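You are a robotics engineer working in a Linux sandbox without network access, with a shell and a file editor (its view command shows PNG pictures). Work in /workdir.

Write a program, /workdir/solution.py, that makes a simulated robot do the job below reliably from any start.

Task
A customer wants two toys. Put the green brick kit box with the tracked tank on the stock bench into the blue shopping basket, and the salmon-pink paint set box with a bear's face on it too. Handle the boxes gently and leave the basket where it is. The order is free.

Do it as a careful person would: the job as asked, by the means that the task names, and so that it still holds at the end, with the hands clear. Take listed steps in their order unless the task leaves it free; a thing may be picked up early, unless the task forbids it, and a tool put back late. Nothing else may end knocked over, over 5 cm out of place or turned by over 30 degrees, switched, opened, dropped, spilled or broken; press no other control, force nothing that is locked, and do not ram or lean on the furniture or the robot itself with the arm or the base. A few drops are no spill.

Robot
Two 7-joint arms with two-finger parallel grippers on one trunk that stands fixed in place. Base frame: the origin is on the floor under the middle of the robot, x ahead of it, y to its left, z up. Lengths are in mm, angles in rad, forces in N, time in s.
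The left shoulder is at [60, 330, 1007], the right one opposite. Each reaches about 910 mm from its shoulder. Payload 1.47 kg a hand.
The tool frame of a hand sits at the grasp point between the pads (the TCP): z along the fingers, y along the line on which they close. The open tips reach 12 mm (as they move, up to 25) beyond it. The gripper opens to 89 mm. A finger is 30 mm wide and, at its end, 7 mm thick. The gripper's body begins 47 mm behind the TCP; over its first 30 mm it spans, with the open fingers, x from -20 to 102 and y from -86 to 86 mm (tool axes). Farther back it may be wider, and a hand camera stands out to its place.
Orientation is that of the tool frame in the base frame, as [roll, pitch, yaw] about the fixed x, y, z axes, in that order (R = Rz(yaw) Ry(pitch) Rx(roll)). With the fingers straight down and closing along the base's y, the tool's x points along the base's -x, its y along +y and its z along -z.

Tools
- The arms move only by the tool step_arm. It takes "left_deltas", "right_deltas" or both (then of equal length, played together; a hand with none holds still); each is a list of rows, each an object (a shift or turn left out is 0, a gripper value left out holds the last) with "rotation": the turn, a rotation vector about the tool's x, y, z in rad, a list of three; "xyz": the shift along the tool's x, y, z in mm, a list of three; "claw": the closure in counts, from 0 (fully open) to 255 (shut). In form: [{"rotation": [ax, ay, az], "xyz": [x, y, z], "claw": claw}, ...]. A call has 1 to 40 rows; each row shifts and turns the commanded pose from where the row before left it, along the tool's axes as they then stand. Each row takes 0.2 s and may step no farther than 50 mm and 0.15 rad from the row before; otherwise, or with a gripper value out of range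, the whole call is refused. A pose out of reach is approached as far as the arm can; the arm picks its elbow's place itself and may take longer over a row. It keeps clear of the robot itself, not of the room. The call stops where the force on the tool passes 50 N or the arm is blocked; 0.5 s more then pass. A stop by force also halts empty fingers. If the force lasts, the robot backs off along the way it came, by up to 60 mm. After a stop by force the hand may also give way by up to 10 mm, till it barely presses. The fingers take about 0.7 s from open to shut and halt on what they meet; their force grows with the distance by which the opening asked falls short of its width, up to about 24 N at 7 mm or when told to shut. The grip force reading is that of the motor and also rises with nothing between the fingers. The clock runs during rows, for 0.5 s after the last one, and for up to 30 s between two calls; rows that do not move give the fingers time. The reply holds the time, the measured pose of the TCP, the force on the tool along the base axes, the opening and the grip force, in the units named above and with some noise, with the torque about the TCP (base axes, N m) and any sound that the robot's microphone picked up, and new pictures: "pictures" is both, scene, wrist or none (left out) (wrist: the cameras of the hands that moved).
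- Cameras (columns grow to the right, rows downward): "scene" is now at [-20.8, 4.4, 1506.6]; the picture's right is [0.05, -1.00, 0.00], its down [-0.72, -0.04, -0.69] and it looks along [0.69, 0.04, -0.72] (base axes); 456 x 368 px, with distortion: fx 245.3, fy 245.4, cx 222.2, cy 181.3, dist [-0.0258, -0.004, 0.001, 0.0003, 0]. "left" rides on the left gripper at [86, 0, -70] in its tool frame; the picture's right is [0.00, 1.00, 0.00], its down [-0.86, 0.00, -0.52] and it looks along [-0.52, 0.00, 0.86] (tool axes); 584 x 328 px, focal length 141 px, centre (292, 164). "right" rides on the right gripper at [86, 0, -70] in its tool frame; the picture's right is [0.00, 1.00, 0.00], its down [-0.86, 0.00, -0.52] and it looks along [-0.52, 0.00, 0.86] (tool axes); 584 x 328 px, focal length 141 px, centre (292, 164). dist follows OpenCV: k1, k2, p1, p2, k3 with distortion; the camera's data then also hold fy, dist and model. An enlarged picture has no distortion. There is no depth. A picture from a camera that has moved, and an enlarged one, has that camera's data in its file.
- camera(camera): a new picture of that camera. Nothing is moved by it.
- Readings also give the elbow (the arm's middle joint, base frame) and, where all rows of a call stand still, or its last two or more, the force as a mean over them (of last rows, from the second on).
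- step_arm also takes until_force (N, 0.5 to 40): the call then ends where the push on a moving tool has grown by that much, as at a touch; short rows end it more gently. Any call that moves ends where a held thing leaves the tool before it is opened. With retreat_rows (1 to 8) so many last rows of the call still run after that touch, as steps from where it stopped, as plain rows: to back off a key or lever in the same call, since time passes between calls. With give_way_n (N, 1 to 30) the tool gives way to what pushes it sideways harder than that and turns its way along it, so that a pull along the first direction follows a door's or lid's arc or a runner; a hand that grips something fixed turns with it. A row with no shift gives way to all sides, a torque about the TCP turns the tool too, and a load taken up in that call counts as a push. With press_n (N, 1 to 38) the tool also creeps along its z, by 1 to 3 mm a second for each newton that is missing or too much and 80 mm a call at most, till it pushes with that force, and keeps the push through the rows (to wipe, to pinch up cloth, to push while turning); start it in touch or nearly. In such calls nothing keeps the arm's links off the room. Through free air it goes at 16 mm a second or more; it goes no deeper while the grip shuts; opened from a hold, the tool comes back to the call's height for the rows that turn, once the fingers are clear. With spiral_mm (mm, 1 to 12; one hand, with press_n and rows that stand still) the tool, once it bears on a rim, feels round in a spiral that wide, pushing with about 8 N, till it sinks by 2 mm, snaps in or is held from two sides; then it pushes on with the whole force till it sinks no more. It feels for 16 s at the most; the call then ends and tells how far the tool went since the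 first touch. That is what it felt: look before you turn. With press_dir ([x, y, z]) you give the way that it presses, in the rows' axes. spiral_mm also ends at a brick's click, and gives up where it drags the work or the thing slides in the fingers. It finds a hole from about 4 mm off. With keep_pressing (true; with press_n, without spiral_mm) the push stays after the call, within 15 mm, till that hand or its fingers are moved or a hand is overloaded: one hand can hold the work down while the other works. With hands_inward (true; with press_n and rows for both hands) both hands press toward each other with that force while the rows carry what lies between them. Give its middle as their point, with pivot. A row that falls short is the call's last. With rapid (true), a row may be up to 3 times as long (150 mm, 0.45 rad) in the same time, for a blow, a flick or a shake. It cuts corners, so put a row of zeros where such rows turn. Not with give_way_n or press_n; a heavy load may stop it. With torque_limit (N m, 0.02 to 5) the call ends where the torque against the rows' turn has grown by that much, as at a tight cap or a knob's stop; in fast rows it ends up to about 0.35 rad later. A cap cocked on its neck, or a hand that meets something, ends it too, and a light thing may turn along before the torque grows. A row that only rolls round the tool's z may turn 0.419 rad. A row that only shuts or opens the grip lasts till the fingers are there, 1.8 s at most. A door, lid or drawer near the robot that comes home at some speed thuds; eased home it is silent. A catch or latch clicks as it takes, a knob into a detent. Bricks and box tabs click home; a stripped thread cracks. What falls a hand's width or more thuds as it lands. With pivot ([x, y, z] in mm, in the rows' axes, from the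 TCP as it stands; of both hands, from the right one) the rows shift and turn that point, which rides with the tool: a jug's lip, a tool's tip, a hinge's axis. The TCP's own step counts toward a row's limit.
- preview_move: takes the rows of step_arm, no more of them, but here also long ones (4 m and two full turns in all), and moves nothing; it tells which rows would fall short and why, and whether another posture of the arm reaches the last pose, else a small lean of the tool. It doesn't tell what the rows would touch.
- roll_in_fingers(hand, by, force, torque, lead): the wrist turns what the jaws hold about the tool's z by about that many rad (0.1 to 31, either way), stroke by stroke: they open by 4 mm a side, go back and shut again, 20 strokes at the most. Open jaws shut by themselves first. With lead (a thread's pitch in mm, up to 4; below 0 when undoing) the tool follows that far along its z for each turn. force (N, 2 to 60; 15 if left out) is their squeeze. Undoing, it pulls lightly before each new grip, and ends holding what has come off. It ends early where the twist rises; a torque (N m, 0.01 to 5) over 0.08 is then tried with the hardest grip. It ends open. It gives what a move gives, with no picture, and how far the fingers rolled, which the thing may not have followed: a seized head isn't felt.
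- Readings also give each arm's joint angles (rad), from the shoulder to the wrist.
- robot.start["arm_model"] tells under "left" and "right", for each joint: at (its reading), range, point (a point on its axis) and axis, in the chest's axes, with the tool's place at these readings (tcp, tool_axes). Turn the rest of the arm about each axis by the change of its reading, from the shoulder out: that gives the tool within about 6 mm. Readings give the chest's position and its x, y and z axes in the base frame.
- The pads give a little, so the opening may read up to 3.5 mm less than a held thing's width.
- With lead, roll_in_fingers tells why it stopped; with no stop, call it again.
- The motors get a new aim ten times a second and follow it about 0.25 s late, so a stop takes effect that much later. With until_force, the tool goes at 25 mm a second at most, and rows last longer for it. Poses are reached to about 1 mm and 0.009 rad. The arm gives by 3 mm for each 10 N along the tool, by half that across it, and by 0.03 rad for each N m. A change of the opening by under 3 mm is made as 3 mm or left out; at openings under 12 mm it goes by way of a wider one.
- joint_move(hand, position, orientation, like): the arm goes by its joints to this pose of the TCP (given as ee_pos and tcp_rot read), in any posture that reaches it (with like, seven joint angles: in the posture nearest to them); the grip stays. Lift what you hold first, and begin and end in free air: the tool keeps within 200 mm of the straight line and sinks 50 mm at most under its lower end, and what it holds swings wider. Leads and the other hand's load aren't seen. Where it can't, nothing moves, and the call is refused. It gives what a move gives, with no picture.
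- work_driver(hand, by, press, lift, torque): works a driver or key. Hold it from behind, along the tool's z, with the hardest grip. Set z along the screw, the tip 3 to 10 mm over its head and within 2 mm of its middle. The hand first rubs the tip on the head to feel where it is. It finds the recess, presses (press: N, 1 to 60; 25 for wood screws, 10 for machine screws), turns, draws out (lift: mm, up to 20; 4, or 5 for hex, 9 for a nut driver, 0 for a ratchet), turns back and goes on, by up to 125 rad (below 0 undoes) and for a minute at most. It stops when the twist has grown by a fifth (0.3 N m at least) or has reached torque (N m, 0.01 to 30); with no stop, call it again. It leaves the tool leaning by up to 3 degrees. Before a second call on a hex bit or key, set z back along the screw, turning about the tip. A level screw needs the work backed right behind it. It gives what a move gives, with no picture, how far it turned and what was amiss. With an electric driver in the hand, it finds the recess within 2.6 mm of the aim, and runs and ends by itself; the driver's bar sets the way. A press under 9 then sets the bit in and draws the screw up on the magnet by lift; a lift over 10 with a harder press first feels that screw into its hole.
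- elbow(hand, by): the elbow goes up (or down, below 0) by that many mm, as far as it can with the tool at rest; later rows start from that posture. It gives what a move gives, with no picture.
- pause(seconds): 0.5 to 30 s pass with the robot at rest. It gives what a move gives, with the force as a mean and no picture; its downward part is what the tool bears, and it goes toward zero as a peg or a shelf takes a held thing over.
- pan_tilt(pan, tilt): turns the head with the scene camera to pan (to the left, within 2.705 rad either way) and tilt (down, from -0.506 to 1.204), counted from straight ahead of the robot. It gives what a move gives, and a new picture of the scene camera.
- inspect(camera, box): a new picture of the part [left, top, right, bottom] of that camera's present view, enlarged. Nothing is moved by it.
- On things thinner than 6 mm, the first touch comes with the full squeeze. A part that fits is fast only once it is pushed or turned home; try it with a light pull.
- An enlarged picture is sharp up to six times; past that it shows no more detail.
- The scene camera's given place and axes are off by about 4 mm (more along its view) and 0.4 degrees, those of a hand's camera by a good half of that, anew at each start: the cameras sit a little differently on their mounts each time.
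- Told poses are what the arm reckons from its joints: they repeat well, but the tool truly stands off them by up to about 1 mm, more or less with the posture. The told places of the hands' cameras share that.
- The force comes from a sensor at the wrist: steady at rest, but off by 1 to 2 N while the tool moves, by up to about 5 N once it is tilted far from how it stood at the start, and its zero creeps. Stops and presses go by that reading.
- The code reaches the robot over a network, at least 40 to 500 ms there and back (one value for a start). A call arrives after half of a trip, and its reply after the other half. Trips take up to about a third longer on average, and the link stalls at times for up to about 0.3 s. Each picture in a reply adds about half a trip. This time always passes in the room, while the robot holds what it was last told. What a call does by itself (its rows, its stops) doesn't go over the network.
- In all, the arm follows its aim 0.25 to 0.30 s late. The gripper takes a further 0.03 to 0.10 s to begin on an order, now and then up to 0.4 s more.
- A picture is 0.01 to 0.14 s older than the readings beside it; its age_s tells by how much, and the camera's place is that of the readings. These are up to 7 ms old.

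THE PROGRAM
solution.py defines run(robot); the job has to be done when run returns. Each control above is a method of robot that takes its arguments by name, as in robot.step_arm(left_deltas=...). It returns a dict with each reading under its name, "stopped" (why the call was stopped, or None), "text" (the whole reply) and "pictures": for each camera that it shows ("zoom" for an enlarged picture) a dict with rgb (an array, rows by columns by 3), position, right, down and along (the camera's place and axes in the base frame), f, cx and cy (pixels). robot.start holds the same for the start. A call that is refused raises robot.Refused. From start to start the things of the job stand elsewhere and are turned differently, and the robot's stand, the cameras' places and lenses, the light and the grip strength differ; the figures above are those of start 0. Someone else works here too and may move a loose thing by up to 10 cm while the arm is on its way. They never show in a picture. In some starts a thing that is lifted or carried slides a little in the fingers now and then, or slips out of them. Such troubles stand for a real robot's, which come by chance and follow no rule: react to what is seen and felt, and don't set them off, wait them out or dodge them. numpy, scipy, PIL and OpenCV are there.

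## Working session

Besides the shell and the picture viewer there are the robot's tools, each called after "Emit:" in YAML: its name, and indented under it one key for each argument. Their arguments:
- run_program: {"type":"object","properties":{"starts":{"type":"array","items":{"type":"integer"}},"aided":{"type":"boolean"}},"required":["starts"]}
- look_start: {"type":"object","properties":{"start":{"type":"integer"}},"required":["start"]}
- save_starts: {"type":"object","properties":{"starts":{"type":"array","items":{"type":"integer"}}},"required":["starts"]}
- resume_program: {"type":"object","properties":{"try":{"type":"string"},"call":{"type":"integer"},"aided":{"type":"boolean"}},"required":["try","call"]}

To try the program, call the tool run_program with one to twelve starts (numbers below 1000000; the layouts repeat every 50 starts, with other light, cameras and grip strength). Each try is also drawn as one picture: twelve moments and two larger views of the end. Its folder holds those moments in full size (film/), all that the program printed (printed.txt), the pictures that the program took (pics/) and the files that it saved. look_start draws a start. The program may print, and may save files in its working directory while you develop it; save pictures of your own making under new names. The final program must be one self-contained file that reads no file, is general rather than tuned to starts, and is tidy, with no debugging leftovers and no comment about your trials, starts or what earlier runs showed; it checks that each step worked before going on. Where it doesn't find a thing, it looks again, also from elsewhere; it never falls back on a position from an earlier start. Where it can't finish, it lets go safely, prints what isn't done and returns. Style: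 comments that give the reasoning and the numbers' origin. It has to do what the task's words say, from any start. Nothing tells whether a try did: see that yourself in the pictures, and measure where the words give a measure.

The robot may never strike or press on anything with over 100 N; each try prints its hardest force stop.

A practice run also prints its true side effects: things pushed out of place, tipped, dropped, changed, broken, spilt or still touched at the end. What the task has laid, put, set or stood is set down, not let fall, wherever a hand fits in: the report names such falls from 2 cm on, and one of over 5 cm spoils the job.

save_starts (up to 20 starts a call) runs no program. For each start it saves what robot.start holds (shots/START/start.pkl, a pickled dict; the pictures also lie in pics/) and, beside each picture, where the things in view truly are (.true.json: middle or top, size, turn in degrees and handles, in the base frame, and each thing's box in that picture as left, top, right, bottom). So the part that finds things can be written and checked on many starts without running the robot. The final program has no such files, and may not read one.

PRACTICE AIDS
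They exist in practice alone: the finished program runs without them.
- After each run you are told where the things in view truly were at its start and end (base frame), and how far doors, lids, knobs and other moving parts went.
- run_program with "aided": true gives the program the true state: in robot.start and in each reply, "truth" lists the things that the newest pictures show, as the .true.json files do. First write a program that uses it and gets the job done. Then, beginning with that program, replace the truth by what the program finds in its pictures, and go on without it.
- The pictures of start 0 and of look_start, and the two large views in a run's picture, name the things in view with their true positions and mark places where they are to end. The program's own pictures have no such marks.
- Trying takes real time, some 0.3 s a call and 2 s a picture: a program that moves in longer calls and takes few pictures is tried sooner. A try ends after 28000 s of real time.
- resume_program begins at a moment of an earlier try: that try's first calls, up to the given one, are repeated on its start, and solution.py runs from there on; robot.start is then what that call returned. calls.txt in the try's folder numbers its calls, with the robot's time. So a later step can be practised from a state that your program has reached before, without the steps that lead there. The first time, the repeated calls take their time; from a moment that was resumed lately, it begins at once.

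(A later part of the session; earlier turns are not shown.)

```bash
cd /workdir; cat dev/p_plan.py; cat dev/mk.sh
```

```text
# ---------------------------------------------------------------------------
# Planning
#
# A box is gripped across its thickness from above and stays upright. It rises
# in a column over its place, crosses above the rim and sinks in a column in
# the basket. With the fingers straight down an arm reaches only 690 mm, so far
# places need a tilted hand, a grip nearer the box's end, or a box that leans
# toward the robot. Each of these has a cost, as has a narrow gap; the cheapest
# plan is taken.
# ---------------------------------------------------------------------------
PICK_GAP = 24.        # the fingers come down this much wider than the box ...
RELEASE_GAP = 12.     # ... and open by this much in the basket, where room is short
STATIONS = np.linspace(0, 1, 6)     # where a column is checked, from its foot to its top

# Shapes of a column: the box's sideways lean at the foot, and its lean and its shift toward the
# shoulder at the top. The boxes tip at 14 degrees, so from 6 they settle back upright.
SHAPES = np.array([(*np.radians([foot, top]), 0) for foot in (0, 3, 6) for top in (0, 10, 20, 30) if top >= foot]
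                  + [(0, 0, shift) for shift in (50, 100, 150)])


def hand_spheres(opening):
    """Spheres (x, y, z, radius in the tool frame) that cover the hand, from pictures of it."""
    side = opening / 2
    half = [(x, side + 6, z, 8) for x in (-9, 9) for z in (-10, 13)]                # finger
    half += [(0, side + 11, -27, 12), (0, side + 25, -44, 12), (0, side / 2 + 54, -62, 12)]  # linkage
    half += [(0, 28, -72, 27), (0, 18, -125, 37)]                                   # body
    middle = [(-42, 0, -103, 25), (90, 0, -86, 25), (0, 0, -190, 45), (0, 0, -250, 55)]  # block, camera, wrist
    return np.array(half + [(x, -y, z, r) for x, y, z, r in half] + middle, float)


def grips(box):
    """The ways to hold a box: for each tilt and place along it, the holds from deep to shallow."""
    length, _, height = box.size
    for tilt in np.radians([0, 15, 28, 38, 46, 53, 60]):
        for offset in length * np.array([0, .09, .18, .27]):
            # As deep as the hand allows, 5 mm short of its inner links (17 aside, 36 behind
            # the TCP) and of its block (58 aside, 85 behind) where that is over the box.
            deepest = 36 * np.cos(tilt) - 17 * np.sin(tilt) - 5
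            if offset + 58 * np.cos(tilt) + 85 * np.sin(tilt) < length / 2 + 12:
                deepest = min(deepest, 85 * np.cos(tilt) - 58 * np.sin(tilt) - 5)
            yield [Pose(np.array([-offset, 0, height - depth]), pointing(0., tilt))
                   for depth in np.arange(deepest, -3, -10)]


def grip_cost(box, hold):
    """A shallow grip leaves little room for sliding, and the pads hold about 0.4 N m."""
    return ((31 - box.size[2] + hold.p[2]) / 16) ** 2 + (hold.p[0] * box.toy.weight / 150) ** 2


def backed_off(tool, by=75.):
    """The pose from which the fingers come onto a box: above it and back along the fingers."""
    up = np.cross(tool.R[..., 1], np.cross(UP, tool.R[..., 1]))    # upward in the plane of the box
    return tool.shifted(by * unit(unit(up) - tool.R[..., 2]))


def column(size, spots, shapes, hand):
    """The poses of a box on its way up from upright spots; axes: spot, shape, station."""
    spots, (foot, top, shift), share = spots[:, None, None], shapes.T[..., None, None], STATIONS[:, None]
    home = unit((SHOULDER[hand] - spots.p) * [1, 1, 0])
    axis, along = np.cross(UP, home), spots.R[..., 0]
    roll_axis = along * np.sign((axis * along).sum(-1, keepdims=True))
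    R = turn(roll_axis * foot * (1 - share) + axis * top * share) @ spots.R
    z = spots.p[..., 2]
    return resting(size, spots.p + home * shift * share, z + (CARRY_Z - z) * STATIONS, R)


def nearer_hand(place):
    return "left" if place[1] > 0 else "right"


def wrist_place(tool, hand):
    """Where the wrist joint is, with the arm bent toward it the short way."""
    fingers = tool.R[..., 2]
    behind = tool.p - WRIST_BACK * fingers
    home = SHOULDER[hand] - behind
    return behind + WRIST_ASIDE * unit(home - fingers * (home * fingers).sum(-1, keepdims=True))


def arm_span(tool, hand):
    return np.linalg.norm(wrist_place(tool, hand) - SHOULDER[hand], axis=-1)


def drawn_in(tool, hand):
    """The pose, moved level toward the shoulder until it is well in reach."""
    while arm_span(tool, hand) > ARM_SPAN - 10 and np.hypot(*(tool.p - SHOULDER[hand])[:2]) > 300:
        tool = tool.shifted(5 * unit((SHOULDER[hand] - tool.p) * [1, 1, 0]))
    return tool


def forearm_points(tool, hand):
    """The wrist and two points toward the elbow, which stands up from the line to the shoulder."""
    wrist = wrist_place(tool, hand)
    rise = np.sqrt(np.maximum(649 ** 2 - arm_span(tool, hand) ** 2, 0)) / 2
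    elbow = (wrist + SHOULDER[hand]) / 2 + .7 * rise[..., None] * UP
    return np.stack([wrist + share * (elbow - wrist) for share in (0, .3, .6)], -2)


def reach_cost(tool, hand):
    """Grows toward the stretched arm and toward the folded one (which spans 140)."""
    span = arm_span(tool, hand)
    cost = (np.maximum(span - 585, 0) / 35) ** 2 + (np.maximum(290 - span, 0) / 50) ** 2
    return np.where(span > ARM_SPAN, np.inf, cost)


def twist_cost(place, yaw, hand):
    """The last joint turns 175 degrees either way from the camera facing outward."""
    outward = place - SHOULDER[hand]
    twist = np.abs(wrap(yaw - np.arctan2(outward[..., 1], outward[..., 0])))
    return np.where(twist > 2.1, np.inf, .15 * twist ** 2)


def gap_cost(gap):
    """Places are known to about 4 mm; from 28 on a gap is no concern."""
    return np.where(gap < 4, np.inf, (np.maximum(28 - gap, 0) / 9) ** 2)


def clearance(points, obstacles, radius=0.):
    return np.min([(thing.distance(points) - radius).min(-1) for thing in obstacles], 0)


def column_costs(box, spots, holds, hand, obstacles, picking):
    """The cost of each spot with each hold, and the shape of column that gives it."""
    poses = column(box.size, spots, SHAPES, hand)
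    edges = box_points(box.size, (5, 2, 4))
    gap = clearance(poses.place(edges), obstacles).min(-1)
    if picking:
        # It may stand as close to its neighbour as it likes, as long as it comes no closer.
        gap = gap + np.maximum(12 - clearance(box.pose.place(edges), obstacles), 0)
    base = gap_cost(gap) + twist_cost(spots.p, spots.yaw, hand)[:, None]
    # Should a leaning box slip, it lands on its side, which over the bench is the worse.
    base += SHAPES @ ([1e4, 20, .004] if picking else [50, 6, .01])
    spheres = hand_spheres(box.size[1] + (PICK_GAP if picking else RELEASE_GAP))
    costs = np.full((len(holds),) + base.shape, np.inf)
    open_ways = np.nonzero(np.isfinite(base))
    poses, base = poses[open_ways], base[open_ways]
    for cost, hold in zip(costs, holds):
        tool = poses @ hold
        total = base + reach_cost(tool, hand).max(-1)
        near = np.isfinite(total)
        foot = tool[near, 0]
        gap = clearance(forearm_points(foot, hand), obstacles, 55.)
        for pose in (foot, backed_off(foot, 35.)):
            gap = np.minimum(gap, clearance(pose.place(spheres[:, :3]), obstacles, spheres[:, 3]))
        total[near] += .5 * gap_cost(gap + 4)
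        cost[open_ways] = total
    return costs.min(-1).T, costs.argmin(-1).T


def basket_spots(size, basket):
    """Upright poses of a box all over the basket's floor, at least 6 mm from its edge."""
    spots = []
    for yaw in np.radians(np.arange(0, 360, 7.5 if size[0] > 2 * FLOOR_HALF[1] else 15.)):
        room = FLOOR_HALF - 6 - np.abs(yawed(yaw)[:2, :2]) @ size[:2] / 2
        if room.min() > 0:
            x, y = (np.linspace(-r, r, 1 + 2 * min(int(r / 6) + 1, 6)) for r in room)
            spots += [(a, b, yaw) for a in x for b in y]
    x, y, yaw = np.array(spots).T
    return basket.pose @ upright(x, y, 0., yaw)


def footprint_gaps(a, half_a, b, half_b):
    """The gap between each rectangle a and each rectangle b, along the best separating axis."""
    apart = b.p[None, :, :2] - a.p[:, None, :2]
    between = b.yaw[None, :] - a.yaw[:, None]
    cos, sin = np.abs(np.cos(between)), np.abs(np.sin(between))
    gaps = []
    for axes, own, other in ((a.R[:, None], half_a, half_b), (b.R[None, :], half_b, half_a)):
        for k in (0, 1):
            gaps.append(np.abs((apart * axes[..., :2, k]).sum(-1)) - own[k] - other[k] * cos - other[1 - k] * sin)
    return np.max(gaps, 0)


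@dataclass
class Pick:
    hand: str
    hold: Pose          # the tool in the box's frame
    pose: Pose          # the box once gripped, its x toward the hand camera's side
    shape: int
    cost: float


@dataclass
class Place:
    pick: Pick
    pose: Pose          # the box where it is to stand
    shape: int
    cost: float         # with that of the pick


def gripped_pose(box, hold, yaw):
    """The box turned to yaw about the point where it is held."""
    flip = np.pi * (np.abs(wrap(yaw - box.pose.yaw)) > np.pi / 2)
    point = (box.pose @ upright(0., 0., 0., flip) @ hold).p
    return Pose(point - yawed(yaw) @ hold.p, yawed(yaw))


def picks_of(box, hand, obstacles):
    """For each hold that can be taken, the cheapest way to take it."""
    # Open fingers fit over a box that is askew by up to 0.4 rad and turn it as they shut.
    # That brings a far box which stands across the arm into reach.
    askew = np.tile([0, -.2, .2, -.4, .4], 2)
    yaws = box.pose.yaw + askew + np.repeat([0, np.pi], 5)
    picks = []
    for holds in filter(None, grips(box)):
        poses = gripped_pose(box, holds[0], yaws)
        costs, shapes = column_costs(box, poses, holds, hand, obstacles, True)
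        costs += 35 * np.abs(askew)[:, None] + [grip_cost(box, hold) for hold in holds]
        k, h = np.unravel_index(costs.argmin(), costs.shape)
        if np.isfinite(costs[k, h]):
            picks.append(Pick(hand, holds[h], poses[k], shapes[k, h], costs[k, h]))
    return picks


def clear_of(spots, size, other):
    """The spots that another box leaves, and what their nearness to it costs."""
    # On top of a box that has fallen over in the basket there is room too, but the floor is better.
    rises = np.arange(0., 100., 10.)
    points = spots.place(box_points(size, (9, 3, 3)))[:, None] + rises[:, None, None] * UP
    costs = gap_cost(clearance(points, [other]) - 3) + 3 * rises
    free, lowest = np.isfinite(costs).any(1), np.isfinite(costs).argmax(1)
    return spots.shifted(rises[lowest, None] * UP)[free], costs[free, lowest[free]]


def places_of(box, picks, basket, others):
    """For each spot in the basket that one of these picks (of one hand) can serve, the cheapest way."""
    places, holds = [], [pick.hold for pick in picks]
    for spots in batches(basket_spots(box.size, basket)) if picks else []:
        spots, crowding = clear_of(spots, box.size, *others) if others else (spots, np.zeros(len(spots)))
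        if len(spots):
            costs, shapes = column_costs(box, spots, holds, picks[0].hand, [basket] + others, False)
            costs += crowding[:, None] + [pick.cost for pick in picks]
            places += [Place(picks[k], spots[s], shapes[s, k], costs[s, k])
                       for s, k in enumerate(costs.argmin(1)) if np.isfinite(costs[s, k])]
    return places


def stacked(poses):
    return Pose(np.array([pose.p for pose in poses]), np.array([pose.R for pose in poses]))


def leaving_room(plans, box, next_plans, next_box):
    """Each plan's cost together with that of the best plan that it leaves for the next box."""
    next_spots = stacked([plan.pose for plan in next_plans])
    fingers = Pose(stacked([plan.pose @ plan.pick.hold for plan in next_plans]).p, next_spots.R)
    finger_half = np.array([30., (next_box.size[1] + RELEASE_GAP) / 2 + 18])
    half, later = box.size[:2] / 2, []
    for spots in batches(stacked([plan.pose for plan in plans])):
        cost = (gap_cost(footprint_gaps(spots, half, next_spots, next_box.size[:2] / 2) - 3)
                + .5 * gap_cost(footprint_gaps(spots, half, fingers, finger_half) - 3))
        later.append((cost + [plan.cost for plan in next_plans]).min(1))
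    return np.concatenate(later) + [plan.cost for plan in plans]


def plans_for(box, basket, others):
    """All ways to bring a box into the basket with the nearer hand or, failing that, the other."""
    for hand in (nearer_hand(box.middle), OTHER_HAND[nearer_hand(box.middle)]):
        plans = places_of(box, picks_of(box, hand, [basket] + others), basket, others)
        if plans:
            break
    return plans


def best_plan(box, basket, others):
    """The cheapest way for this box that leaves room for one that is still to come; None if there is none."""
    plans = plans_for(box, basket, others)
    if not plans:
        return None
    costs = np.array([plan.cost for plan in plans])
    for other in others:
        later = [] if basket.holds(other) else plans_for(other, basket, [])
        if later:
            costs = np.minimum(leaving_room(plans, box, later, other), costs + 1000)
    return plans[costs.argmin()]
#!/bin/sh
cd /workdir
if [ "$1" = final ]; then cat dev/p_geom.py dev/p_see.py dev/p_plan.py dev/p_raise.py dev/p_job.py > solution.py
else cat dev/p_geom.py dev/p_see.py dev/p_plan.py dev/p_raise.py dev/p_job.py dev/p_debug.py $1 > solution.py; fi
python3 -c "import solution" && wc -l solution.py; rm -rf __pycache__
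```

```bash
cd /workdir; cat dev/p_see.py
```

```text
# ---------------------------------------------------------------------------
# Seeing
#
# There is no depth, but the sizes are known. Each pixel is a ray with a colour,
# and a thing's pose is the one in which its model covers the rays of its own
# colour and none that show the bench behind it.
# ---------------------------------------------------------------------------
WORK_AREA = np.array([[260., -680.], [1060., 580.]])     # opposite corners of the bench top in reach
WOOD = np.array([.28, -.52])        # log(R/G) and log(B/G) of the bench, without a colour cast
GRIPPER_ROW = 272                   # a hand camera sees the gripper's body from this row down
IN_SIGHT = .35                      # agreement: a box in view gives .5 to 1, the bench below 0
HANDLE_Z, HANDLE_HALF, HANDLE_CORNER = BENCH_Z + 222., np.array([219.5, 149.5]), 30.


def ramp(x, zero, one):
    return np.clip((x - zero) / (one - zero), 0, 1)


def within(points, area, margin=0.):
    return ((points[..., :2] > area[0] - margin) & (points[..., :2] < area[1] + margin)).all(-1)


class View:
    """A picture as a bundle of rays, each with the share of each colour that it sees.

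    Colours are told by their ratios, which shade doesn't change, and relative to the
    bench's wood as this camera sees it, which takes out the cast.
    """

    def __init__(self, picture, wood=None):
        rgb = cv2.GaussianBlur(picture["rgb"].astype(np.float32), (0, 0), .6)
        rows, columns = np.indices(rgb.shape[:2]) + .5
        fx, fy = picture["f"], picture.get("fy", picture["f"])
        lens = np.array([[fx, 0, picture["cx"]], [0, fy, picture["cy"]], [0, 0, 1]])
        flat = cv2.undistortPoints(np.dstack([columns, rows]).reshape(-1, 1, 2), lens, picture.get("dist"))
        self.origin = np.asarray(picture["position"], float)
        self.rays = unit(flat[:, 0] @ [picture["right"], picture["down"]] + picture["along"])

        log, bright, strongest = np.log(rgb + 4), rgb.mean(-1), rgb.max(-1)
        ratios = log[..., [0, 2]] - log[..., [1]]
        self.wood = wood or self.measure_wood(ratios.reshape(-1, 2), bright.ravel())
        red, blue = np.moveaxis(ratios - self.wood[0] + WOOD, -1, 0)
        # In glare the red channel clips first; on salmon and on wood its ratio then lacks about .15.
        red = red + .15 * ramp(rgb[..., 0], 245, 253) * ramp(red, .04, .12)
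        # Measured (red, blue): green top (-.6, -.55), salmon top (.45, -.28), handles (.1, -1.1),
        # basket (.1, 1.3), white (.04, -.1), floor (-.02, -.25). The ramps lie between these.
        lit = ramp(strongest, 20, 35)
        salmon = ramp(red + blue, -.1, .04) * ramp(red, .18, .28) * ramp(blue, -.02, -.12) * ramp(strongest, 50, 80)
        green = ramp(red, -.08, -.22) * ramp(blue, -.08, -.22) * lit
        pale = ramp(red, .18, .12) * ramp(np.abs(blue + .14), .24, .16) * (1 - green)
        white = pale * ramp(bright / self.wood[1], .85, 1.1)
        colours = {
            "green": green,
            # Wood seen through the basket's mesh blurs to specks of salmon.
            "salmon": cv2.morphologyEx(salmon, cv2.MORPH_OPEN, np.ones((3, 3))),
            "yellow": ramp(red + blue, -.38, -.58) * ramp(np.abs(red - .1), .2, .12) * ramp(bright, 50, 90),
            "blue": ramp(blue, .1, .4) * ramp(red, -.3, -.15),
            "wood": ramp(np.hypot(red - WOOD[0], (blue - WOOD[1]) / 1.3), .17, .09) * lit,
            "white": white,
            "floor": pale * ramp(bright / self.wood[1], .8, .65) * ramp(strongest, 35, 55),
            "dark": ramp(strongest, 55, 35),
        }
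        # The robot's own parts tell nothing: its gripper, and what is white in front of the bench.
        on_hand = "dist" not in picture
        short = self.at_height(BENCH_Z)[:, 0].reshape(rows.shape) < WORK_AREA[0, 0]
        hidden = on_hand & (rows > GRIPPER_ROW) | short & (white > .1)
        self.colours = {name: np.where(hidden, name == "dark", share).ravel() for name, share in colours.items()}

    def measure_wood(self, ratios, bright):
        """The ratios and the brightness that prevail on the bench top."""
        on_bench = within(self.at_height(BENCH_Z), WORK_AREA, -60.) & (bright > 70)
        wood = WOOD, 130.
        for radius in (.28, .15, .08):
            alike = on_bench & (np.linalg.norm(ratios - wood[0], axis=-1) < radius)
            if alike.sum() > 1000:
                wood = np.median(ratios[alike], 0), np.median(bright[alike])
        return wood

    def at_height(self, z, chosen=slice(None)):
        """Where the rays come down to z; far away for those that don't."""
        rays = self.rays[chosen]
        return self.origin + rays * ((z - self.origin[2]) / np.minimum(rays[:, 2], -1e-3))[:, None]

    def covered_by(self, box, margin=0.):
        grown = box.pose.shifted(-margin * box.pose.R[:, 2])
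        return np.isfinite(meeting(box.size + 2 * margin, grown[None], self.origin, self.rays)[0][0])


def some(chosen, count):
    """The indices of up to count of the chosen."""
    return np.random.default_rng(0).permutation(np.flatnonzero(chosen))[:count]


def scattered(middle, spread, count):
    return middle + np.random.default_rng(0).uniform(-1, 1, (count, len(spread))) * spread


def best_of(score, guesses, margin):
    """The parameters with the highest score, and that score, bred from the best of the guesses."""
    guesses = guesses[np.argsort(-score(guesses))[:40]]
    bounds = np.stack([guesses.min(0) - margin, guesses.max(0) + margin], 1)
    found = differential_evolution(lambda x: -score(x.T), bounds, strategy="randtobest1bin", init=guesses, seed=0,
                                   maxiter=10 * len(bounds), tol=0, recombination=.9, polish=False,
                                   vectorized=True, updating="deferred")
    return found.x, -found.fun


def meeting(size, poses, origin, rays):
    """For each pose of a box and each ray: how far along it the box begins, and whether with its top."""
    start = np.float32(np.einsum("ni,nik->kn", origin - poses.p, poses.R) - (UP * size / 2)[:, None])
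    pace = 1 / (np.float32(poses.R.transpose(2, 0, 1)) @ np.float32(rays.T) + 1e-9)
    middle, half = pace * -start[..., None], np.abs(pace) * np.float32(size / 2)[:, None, None]
    planes = middle - half
    enter, leave = planes.max(0), (middle + half).min(0)
    return np.where(leave > np.maximum(enter, 0), enter, np.inf), enter == planes[2]


def basket_depth(basket, origin, rays):
    """How far along each ray the basket's wall or floor is; 0 for rays that miss it."""
    depths = (np.linspace(RIM_Z, FLOOR_Z, 29) - origin[2]) / np.minimum(rays[:, 2:], -1e-3)
    beyond = basket.beyond_wall(origin + rays[:, None] * depths[..., None])
    met = (np.abs(beyond - 5) < 18) | (np.sign(beyond) != np.sign(beyond[:, :1]))
    met[:, -1] |= beyond[:, -1] < 0
    return np.where(met.any(1), depths[np.arange(len(rays)), met.argmax(1)], 0)


class Evidence:
    """What some rays of a view say for and against a toy's box covering them, in pixels."""

    def __init__(self, view, toy, basket, chosen, count=3000):
        taken = some(chosen, count)
        seen = {name: share[taken] for name, share in view.colours.items()}
        self.origin, self.rays = view.origin, view.rays[taken]
        self.pixels = chosen.sum() / max(len(taken), 1)
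        # Labels and glare are white and the fingers dark. The sides bear pictures in all
        # colours (the tank is partly yellow), while the top is plain.
        own = seen[toy.colour]
        behind = seen["wood"] + seen["blue"] + seen["yellow"] * (toy is not BRICK_KIT)
        rest = np.clip(1 - own - behind - seen["white"] - seen["dark"], 0, 1)
        self.on_side = own + .4 * seen["white"] + .2 * rest - behind - .5 * seen["floor"]
        self.on_top = self.on_side - .9 * rest
        # The basket speaks against a box only where the box would be in front of it.
        self.depth = np.full(len(taken), 1e4)
        of_basket = seen["blue"] + seen["yellow"] > .3
        self.depth[of_basket] = basket_depth(basket, self.origin, self.rays[of_basket])

    def score(self, size, poses):
        scores = []
        for k in range(0, len(poses.p), 50):
            depth, top = meeting(size, poses[k:k + 50], self.origin, self.rays)
            scores.append(np.where(depth < self.depth, np.where(top, self.on_top, self.on_side), 0).sum(1))
        return np.concatenate(scores) * self.pixels


def plausibility(evidence, size, poses, basket):
    """The evidence for each pose of a box, less 40 pixels for each mm that it would cut into the basket's wall."""
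    points = poses.place(box_points(size, (4, 2, 3)))
    beyond = np.where(points[..., 2] < RIM_Z, basket.beyond_wall(points), 0)
    cut = np.minimum(beyond.max(-1), -beyond.min(-1))
    return sum(e.score(size, poses) for e in evidence) - 40 * np.maximum(cut - 8, 0)


def agreement(views, box, basket):
    """How well the views show the box: the share of its own colour and its labels, less that of wood."""
    own, white, wood, count = 0, 0, 0, 0
    for view in views:
        seen = {name: share[view.covered_by(box)] for name, share in view.colours.items()}
        own, white, wood = own + seen[box.toy.colour].sum(), white + seen["white"].sum(), wood + seen["wood"].sum()
        count += np.clip(1 - seen["dark"] - seen["blue"], 0, 1).sum()
    # White alone proves nothing, but the label on a box's back is up to three times its coloured border.
    return (own + min(white, 3 * own) - wood) / max(count, 300)


def on_bench(size, xy, R):
    """Poses of a box that is turned by R and lies on the bench with its middle over xy."""
    return resting(size, xy[..., :2] - R[..., :2, 2] * size[2] / 2, BENCH_Z, R)


def refit_box(views, box, basket, shift, swing, roll=0.):
    """The box at its best place, yaw and sideways roll near the given ones, and its score."""
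    evidence = [Evidence(view, box.toy, basket, view.covered_by(box, shift + 20)) for view in views]

    def poses(x):
        R = yawed(x[:, 2]) @ box.pose.R @ turn(x[:, 3:] * [1, 0, 0])
        return on_bench(box.size, box.middle[:2] + x[:, :2], R)

    spread = np.array([shift, shift, swing, roll])
    x, score = best_of(lambda x: plausibility(evidence, box.size, poses(x), basket),
                       scattered(0, spread, 800 if roll else 400), spread / 2)
    return replace(box, pose=poses(x[None])[0]), score


def best_attitude(views, toy, place, basket):
    """The toy's box near a place: upright, on end, flat or leaning, whichever fits best."""
    size, fits = np.array(toy.size), []
    # An unlikely attitude has to fit clearly better; a free roll too, as it gains up to 6 % by chance.
    for size, R, roll, weight in ((size, np.eye(3), 0., 1.), (size[::-1], np.eye(3), 0., .93), (size, FLAT, 0., .93),
                                  (size, np.eye(3), 1.4, .86), (size[::-1], np.eye(3), 1.4, .86)):
        rough, _ = refit_box(views, Box(toy, size, on_bench(size, place, R)), basket, 110., np.pi / 2, roll)
        fit, score = refit_box(views, rough, basket, 25., .2, roll / 7)
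        fits.append((weight * score, fit))
    return max(fits, key=lambda fit: fit[0])[1]


def find_box(views, toy, basket):
    """The toy's box, anywhere on the bench or in the basket; None if the views don't show it."""
    size, rng = np.array(toy.size), np.random.default_rng(0)
    places, evidence = [], []
    for view in views:
        over_bench = within(view.at_height(BENCH_Z + 100), WORK_AREA, 100.)
        own = some(over_bench & (view.colours[toy.colour] > .5), 600)
        places.append(view.at_height(BENCH_Z + rng.uniform(40, 200, len(own)), own))
        evidence.append(Evidence(view, toy, basket, over_bench, 6000))
    places = np.concatenate(places)
    places = places[within(places, WORK_AREA)]
    yaws = yawed(rng.uniform(0, np.pi, len(places)))
    found = []
    if len(places):
        poses = (on_bench(size, places, R) for R in (yaws, yaws @ FLAT))
        scores = np.max([sum(e.score(size, pose) for e in evidence) for pose in poses], 0)
    # Goods on the shelves have these colours too, so the best few places are tried.
    while len(places) and len(found) < 6:
        best = places[scores.argmax()]
        box = best_attitude(views, toy, best, basket)
        found.append((agreement(views, box, basket), box))
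        if found[-1][0] > .5:
            break
        far = np.linalg.norm((places - best)[:, :2], axis=1) > 170
        places, scores = places[far], scores[far]
    return max(found + [(IN_SIGHT, None)], key=lambda fit: fit[0])[1]


def refit_held(view, box, tool, basket):
    """The box in the hand, where it can only slide and turn in the plane of the pads."""
    evidence = Evidence(view, box.toy, basket, view.covered_by(box, 25.), 4000)
    grip = box.pose.local(tool.p)

    def poses(x):
        R = turn(x[:, 3:] @ [[0, 1, 0], [0, 0, 1]])
        return box.pose @ Pose(grip + x[:, :3] - R @ grip, R)

    def score(x):
        # The brick kit's ends are out of the picture, so of equal fits the least slide is taken.
        share = evidence.score(box.size, poses(x)) / evidence.pixels / len(evidence.rays)
        return share - .006 * np.abs(x / [30, 30, 60, .6, .3]).sum(1)

    # The shift and the turn across the pads only take up the error of the camera's mount.
    spread = np.array([8, 3, 25, .3, .02])
    x, _ = best_of(score, scattered([0, 0, -15, 0, 0], spread, 600), spread)
    return replace(box, pose=poses(x[None] * [1, 0, 1, 1, 0])[0])


def handle_points(view):
    """The yellow that a view shows at the handles' height, one point to each 4 mm square."""
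    points = view.at_height(HANDLE_Z, view.colours["yellow"] > .5)[:, :2]
    return 4 * np.unique(np.round(points[within(points, WORK_AREA, 200.)] / 4), axis=0)


def fit_handles(points, guess, shift, swing):
    """The basket near a guess whose folded handles pass through most of the points, and how many."""
    middle, spread = np.append(guess.p[:2], guess.yaw), np.array([shift, shift, swing])
    points = points[some(np.linalg.norm(points - middle[:2], axis=1) < 420, 2000)]

    def score(x):
        local = (points - x[:, None, :2]) @ yawed(x[:, 2])[:, :2, :2]
        return (1 / (1 + (beyond_outline(local, HANDLE_HALF, HANDLE_CORNER) / 12) ** 2)).sum(1)

    (x, y, yaw), count = best_of(score, scattered(middle, spread, 600), spread / 4)
    return Basket(upright(x, y, FLOOR_Z, yaw)), count


def find_basket(view):
    """The basket, anywhere on the bench; None if the view doesn't show it."""
    # Taken at this height, the mean of the blue is within 100 of the basket's middle.
    blue = view.at_height(BENCH_Z + 80, view.colours["blue"] > .9)
    blue = blue[within(blue, WORK_AREA)]
    if len(blue) < 500:
        return None
    points = handle_points(view)
    rough, _ = max((fit_handles(points, upright(*blue.mean(0), yaw), 130., .35)
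                    for yaw in np.radians(np.arange(0, 180, 30))), key=lambda fit: fit[1])
    basket, count = fit_handles(points, rough.pose, 25., .08)
    return basket if count > 60 else None       # seen whole, the handles give 160 and more


def bench_around(view, box):
    """How far ahead the bench's front edge is, and what lies on it near a box, a point to each 10 mm square."""
    points, wood = view.at_height(BENCH_Z), view.colours["wood"]
    near = within(points, box.middle[1] * np.array([0, 1]) + [[100., -400.], [1000., 400.]])
    near &= ~view.covered_by(box, 15.)
    # The edge has wood in the 30 mm behind it and none in the 30 mm before it.
    counts, places = np.histogram(points[near, 0], np.arange(100., 520.), weights=wood[near])
    edge = places[30 + np.correlate(counts, np.repeat([-2., 1.], 30)).argmax()]
    things = near & (wood + view.colours["dark"] < .1) & (points[:, 0] > edge + 15)
    return edge, 10 * np.unique(np.round(points[things] / 10), axis=0)
```

```bash
cd /workdir; ls runs | tail -20; cat dev/summ.sh; cat dev/p_debug.py; cat dev/x_lay2.py; cat dev/t_turn.py
```

```text
048_start407
048_start443
048_start445
049_start402
049_start403
049_start406
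049_start407
049_start412
049_start443
050_start445
050_start456
050_start462
051_start405
051_start408
052_start453
052_start459
052_start468
052_start469
052_start480
052_start481
#!/bin/bash
# compact digest of runs: plans, slides, troubles
for d in $(ls -dv runs/$1*); do echo "== $d"; python3 - "$d" <<'PY'
import sys,re
last=None
for l in open(sys.argv[1]+'/printed.txt'):
    l=l.rstrip()
    if l.startswith('PLAN'):
        k=re.sub(r'cost \S+','',l)
        if k!=last: print('  ',re.sub(r'\s+',' ',l)[5:].replace('.0','')[:110])
        last=k
    elif l.startswith(('Looking','Not done','Traceback','DROP')) or 'Error' in l: print('  !!',l[:150])
    elif 'left the tool' in l or 'sound' in l or 'short' in l or 'blocked' in l: print('  **',re.sub(r'\s+',' ',l)[:60],'…',l[-70:])
    elif 'grip slid' in l and '[0. 0. 0.]' not in l:
        k=l.split('low')[0]
        if k!=last: print('   ~',re.sub(r'\s+',' ',l)[:52])
        last=k
PY
done


# ---- development instrumentation (not part of the final program) ----
import pickle, time, traceback
np.set_printoptions(precision=1, suppress=True)
LOG, TRUTH = [], {}
class Spy:
    def __init__(s, robot):
        s.r, s.start, s.Refused = robot, robot.start, robot.Refused
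        s.now = robot.start; s.n = 0
        s.note('start', {}, robot.start)
    def note(s, name, kw, r):
        import sys as _s
        f = _s._getframe(2); st = []
        while f and len(st) < 5:
            st.append(f.f_code.co_name); f = f.f_back
        tag = '<'.join(x for x in st if x not in ('move', 'run', 'follow', 'look', 'deliver', '<module>', '<listcomp>'))
        for t in r.get('truth', []): TRUTH[t['name']] = t
        if 'clock' in r and 'left_ee_pos' in r: s.now = r
        if r.get('pictures'):
            LOG.append(dict(tag=tag, n=s.n, pictures=r['pictures'], truth=dict(TRUTH), seen=[t['name'] for t in r.get('truth', [])],
                            now={k: v for k, v in s.now.items() if k not in ('pictures', 'truth', 'arm_model')}))
        hands = [h for h in SHOULDER if (h + '_deltas' in kw or kw.get('hand') == h) and name != 'preview_move']
        for h in hands:
            print(f"{s.n:3d} {r['clock']:6.1f} {h[0]} {tag[:26]:26s}", np.round(r[h+'_ee_pos']).astype(int).tolist(), 'F', r[h+'_wrist_force'], 'w', r[h+'_grip_width'], r[h+'_finger_force'],
                  'el', np.round(r[h+'_elbow']).astype(int).tolist(), 'q7 %.1f' % r[h+'_joint angles'][6], r['stopped'] or '', *[l for l in r['text'].split('\n') if 'sound' in l or 'short' in l])
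        if 'truth' in r and r.get('pictures') and name != 'start':
            print('        truth', [(t['name'][:5], t['centre'], t['yaw'], t['tilt']) for t in r['truth'] if 'kit' in t['name'] or 'shopping' in t['name']])
    def __getattr__(s, name):
        def call(**kw):
            r = getattr(s.r, name)(**kw); s.n += 1
            s.note(name, kw, r); return r
        return call
def _d(b): return 'None' if b is None else f"{b.middle if isinstance(b, Box) else b.pose.p} yaw {np.degrees(b.pose.yaw):.1f} tilt {np.degrees(np.arccos(np.clip(b.pose.R[2,2],-1,1))):.0f}" + (f" h{b.size[2]:.0f}" if isinstance(b, Box) else '')
def _wrap(owner, name, after):
    fn = owner[name] if isinstance(owner, dict) else getattr(owner, name)
    def w(*a, **k):
        r = fn(*a, **k); after(r, *a); return r
    if isinstance(owner, dict): owner[name] = w
    else: setattr(owner, name, w)
_wrap(Job, 'survey', lambda r, j: print('SURVEY basket', _d(j.basket), *['| ' + t.colour + ' ' + _d(b) for t, b in j.boxes.items()]))
_wrap(globals(), 'agreement', lambda r, v, b, k: r > .2 and print(f'        agree {r:.2f} {b.toy.colour} {len(v)}v', _d(b)))
_wrap(globals(), 'fit_handles', lambda r, p, g, *a: a[1] != .35 and print(f'        handles {r[1]:.0f}/{len(p)}', _d(r[0])))
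_wrap(globals(), 'best_plan', lambda p, box, k, o: p and print('PLAN', box.toy.colour, p.pick.hand, 'cost %.1f/%.1f' % (p.pick.cost, p.cost), 'tilt', np.degrees(np.arccos(-p.pick.hold.R[2, 2])).round(), p.pick.hold.p.round(), 'askew', wrap(2 * (p.pick.pose.yaw - box.pose.yaw)).round(2) / 2, (SHAPES[[p.pick.shape, p.shape]] * [57.3, 57.3, 1]).round().tolist(), (k.pose.inverse() @ p.pose).p.round()[:2], np.degrees((k.pose.inverse() @ p.pose).yaw).round()))
_wrap(Carry, 'check_grip', lambda r, c: print('        grip slid', c.hold.p - c.pick.hold.p, 'turn %.1f' % np.degrees(Rotation.from_matrix(c.hold.R @ c.pick.hold.R.T).as_rotvec()[1]), 'low %.0f' % c.held().corners[:, 2].min(), _d(c.held())))
_wrap(globals(), 'best_push', lambda r, slab, hand, o, edge, cl: print('PLAN push', _d(slab), 'edge %.0f' % edge, 'now %.1f' % raising_costs(slab.size, slab.pose, hand, edge), 'push %.1f' % r[1], r[0] and (r[0].p[2], r[0].p[-3], np.degrees([r[0][0].yaw, r[0][-1].yaw, np.arccos(min(1, -r[0].R[0, 2, 2]))]))))
_run = run
def run(robot):
    try:
        _run(Spy(robot))
    except Exception:
        traceback.print_exc(file=__import__('sys').stdout)
    finally:
        pickle.dump(LOG, open('log2.pkl', 'wb'))
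        print('\n' * 3 + ' ' * 3000)
_wrap(globals(), 'quarter_turns', lambda r, box, hand, *a: print('PLAN turns', _d(box), hand, len(r)))
_sw = Job.swing
def _swing(job, hand, box, rs):
    r = rs[0]
    print('PLAN swing', r.p[0].round(), r.p[-1].round(), np.degrees(np.arcsin(r.R[[0, -1], 2, 0].clip(-1, 1))).round(), 'yaw', np.degrees(np.arctan2(r.R[[0, -1], 0, 1], -r.R[[0, -1], 1, 1])).round())
    _sw(job, hand, box, rs)
Job.swing = _swing

# practice only: lay a box flat at a random place and yaw near the basket, then run the job
_job_run = _run
def _run(robot):
    job = Job(robot); body = job.body
    job.survey()
    rng = np.random.default_rng(int(abs(TRUTH['brick kit box']['centre'][0] * 3 + 70 * robot.start['right_ee_pos'][2])))
    toy = _TOY
    side = -1 if toy is BRICK_KIT else 1
    for _ in range(5):
        try:
            box = job.boxes[toy]; hand = nearer_hand(box.middle); solid = replace(job.basket, solid=True)
            if not box.stands: break
            pick = min(picks_of(box, hand, [solid]), key=lambda p: p.cost + 3 * abs(p.hold.R[2, 0]))
            a = np.linspace(0, .9, 7)[1:]; spheres = hand_spheres(FULL_OPENING)
            for _ in range(20000):
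                R = yawed(rng.uniform(-1.5, 1.5)); foot = np.array([rng.uniform(400, 850), side * rng.uniform(100, 450), BENCH_Z]); way = rng.choice([-1, 1])
                Rs = R @ turn(np.outer(a, [way, 0, 0]))
                poses = resting(box.size, foot + np.outer(a / .9, R @ [0, way * 88, 0]), BENCH_Z + 6, Rs)
                tools = poses @ pick.hold
                flat = Box(toy, box.size, on_bench(box.size, foot + R @ [0, way * (88 - 26 - box.size[2] / 2), 0], R @ FLAT))
                gap = solid.distance(flat.pose.place(box_points(box.size, (7, 2, 7)))).min()
                if (0 < gap < 25 and flat.middle[0] > 400 and abs(flat.middle[1]) < (330 if toy is BRICK_KIT else 450) and arm_span(tools, hand).max() < 590 and arm_span(tools, hand).min() > 280
                    and clearance(tools.place(spheres[:, :3]), [solid], spheres[:, 3]).min() > 10 and clearance(forearm_points(tools, hand), [solid], 55.).min() > 10
                    and solid.distance(poses.place(box_points(box.size, (5, 2, 4)))).min() > 8 and solid.distance(Pose(foot, R).place(box_points(box.size, (5, 2, 4)))).min() > 15
                    and arm_span(Pose(foot + 265 * UP, R) @ pick.hold, hand) < 600): break
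            else: break
            grip = pick.pose @ pick.hold
            body.park(OTHER_HAND[hand]); body.travel(hand, drawn_in(backed_off(grip, 110.), hand)); body.move(hand, [grip], until_force=4)
            c = Carry(body, pick, replace(box, pose=pick.pose), job.basket)
            c.lift()
            spot = Pose(foot, R)
            c.cross(spot, 0)
            c.follow(spot.shifted(12 * UP)[None], step=25.)
            c.follow(poses, step=20., swing=.08)
            body.fingers(hand, FULL_OPENING)
            t = body.tool(hand); up = Rs[-1][:, 2]
            body.move(hand, [t.shifted(50 * up), drawn_in(t.shifted(50 * up + 120 * UP), hand)])
            break
        except Trouble as t:
            print('Looking again (staging)', t); body.fingers(hand, FULL_OPENING); body.withdraw(hand); job.survey()
    print('DROP staged')
    robot.start = dict(body.now, pictures=robot.start['pictures'])
    _job_run(robot)
_TOY = PAINT_SET
# boxes on the wrong narrow side: is there a turn, and a plan afterwards?
import sys,os,pickle,time; import numpy as np
exec(''.join(open(f).read() for f in ('dev/p_geom.py','dev/p_see.py','dev/p_plan.py','dev/p_raise.py')))
from multiprocessing import Pool
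np.set_printoptions(precision=0,suppress=True)
LAY,CL=pickle.load(open('dev/layouts.pkl','rb'))
FLOOR=np.array([[x,y,800.] for x in range(320,1000,10) for y in range(560,700,10)])
def cases(N):
    for n,(b,k,p) in sorted(LAY.items())[:N]:
        rng=np.random.default_rng(n); basket=Basket(upright(k[0],k[1],FLOOR_Z,np.radians(k[2])))
        for toy,t in ((PAINT_SET,p),(PAINT_SET,p),(BRICK_KIT,b)):
            size=np.array(toy.size)[::-1]
            for i in range(200):
                c=np.array(t[:2])+rng.uniform(-1,1,2)*[160,90]; yaw=np.radians(t[2])+rng.normal(0,.6)
                box=Box(toy,size,upright(*c,BENCH_Z,yaw))
                cl=np.concatenate([CL+[0,min(0,b[1]+322)*.7,0],FLOOR])
                if c[0]>350 and basket.beyond_wall(box.pose.place(box_points(size,(9,2,9)))).min()>25 and not (beyond_outline(box.pose.local(cl),size[:2]/2)<0).any(): break
            if toy is BRICK_KIT: other=[Box(PAINT_SET,np.array(PAINT_SET.size),upright(p[0],p[1],BENCH_Z,np.radians(p[2])))]
            else: other=[Box(BRICK_KIT,np.array(BRICK_KIT.size),basket.pose@upright(0,-38,0,0.))]
            yield f'{n}{toy.colour[0]}',box,basket,other,cl
def real():
    for (px,py,pyaw),(kx,ky,kyaw),(bx,by,byaw) in (((441,393,-46),(650,0,0),(655,-35,-172)),((759,278,20),(650,0,0),(646,-52,0)),((820,225,-8),(808,-13,0),(804,-51,180))):
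        yield 'real',Box(PAINT_SET,np.array(PAINT_SET.size)[::-1],upright(px,py,BENCH_Z,np.radians(pyaw))),Basket(upright(kx,ky,FLOOR_Z,np.radians(kyaw))),[Box(BRICK_KIT,np.array(BRICK_KIT.size),upright(bx,by,FLOOR_Z,np.radians(byaw)))],FLOOR
def work(a):
    name,box,basket,other,cl=a
    t0=time.time(); hand=nearer_hand(box.middle); cl=cl[np.abs(cl[:,1]-box.middle[1])<400]
    if len(cl)==0: cl=np.zeros((1,3))
    rs=quarter_turns(box,hand,[replace(basket,solid=True)]+other,299,cl); r=rs[0] if rs else None; dt=time.time()-t0
    s=f'{name} {box.middle[:2]} {np.degrees(box.pose.yaw):.0f} basket {basket.pose.p[:2]} {np.degrees(basket.pose.yaw):.0f} {dt:.1f}s '
    if r is None:
        return False,s+'NO TURN; picks %d'%len(picks_of(box,hand,[basket]+other))
    hold=box.pose.inverse()@r[0]; e=r[-1]@hold.inverse(); mid=replace(box,pose=e).middle
    nb=Box(box.toy,box.size[::-1],upright(*mid[:2],BENCH_Z,np.arctan2(-e.R[0,1],e.R[1,1])))
    ok=bool(plans_for(nb,basket,other))
    return ok,s+f'-> {mid[:2]} {np.degrees(nb.pose.yaw):.0f} n {len(rs)} hold {hold.p} tilts {np.degrees(np.arcsin(r.R[[0,-1],2,0].clip(-1,1)))} span {arm_span(r,hand).min():.0f}-{arm_span(r,hand).max():.0f}'+('' if ok else ' NO PLAN')
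if __name__=='__main__':
    R=Pool(2).map(work,list(real())+list(cases(int(sys.argv[1]))),1)
    print(sum(r[0] for r in R),len(R))
    for ok,s in R:
        if not ok or s[0]=="r" or len(sys.argv)>2: print(s)
```

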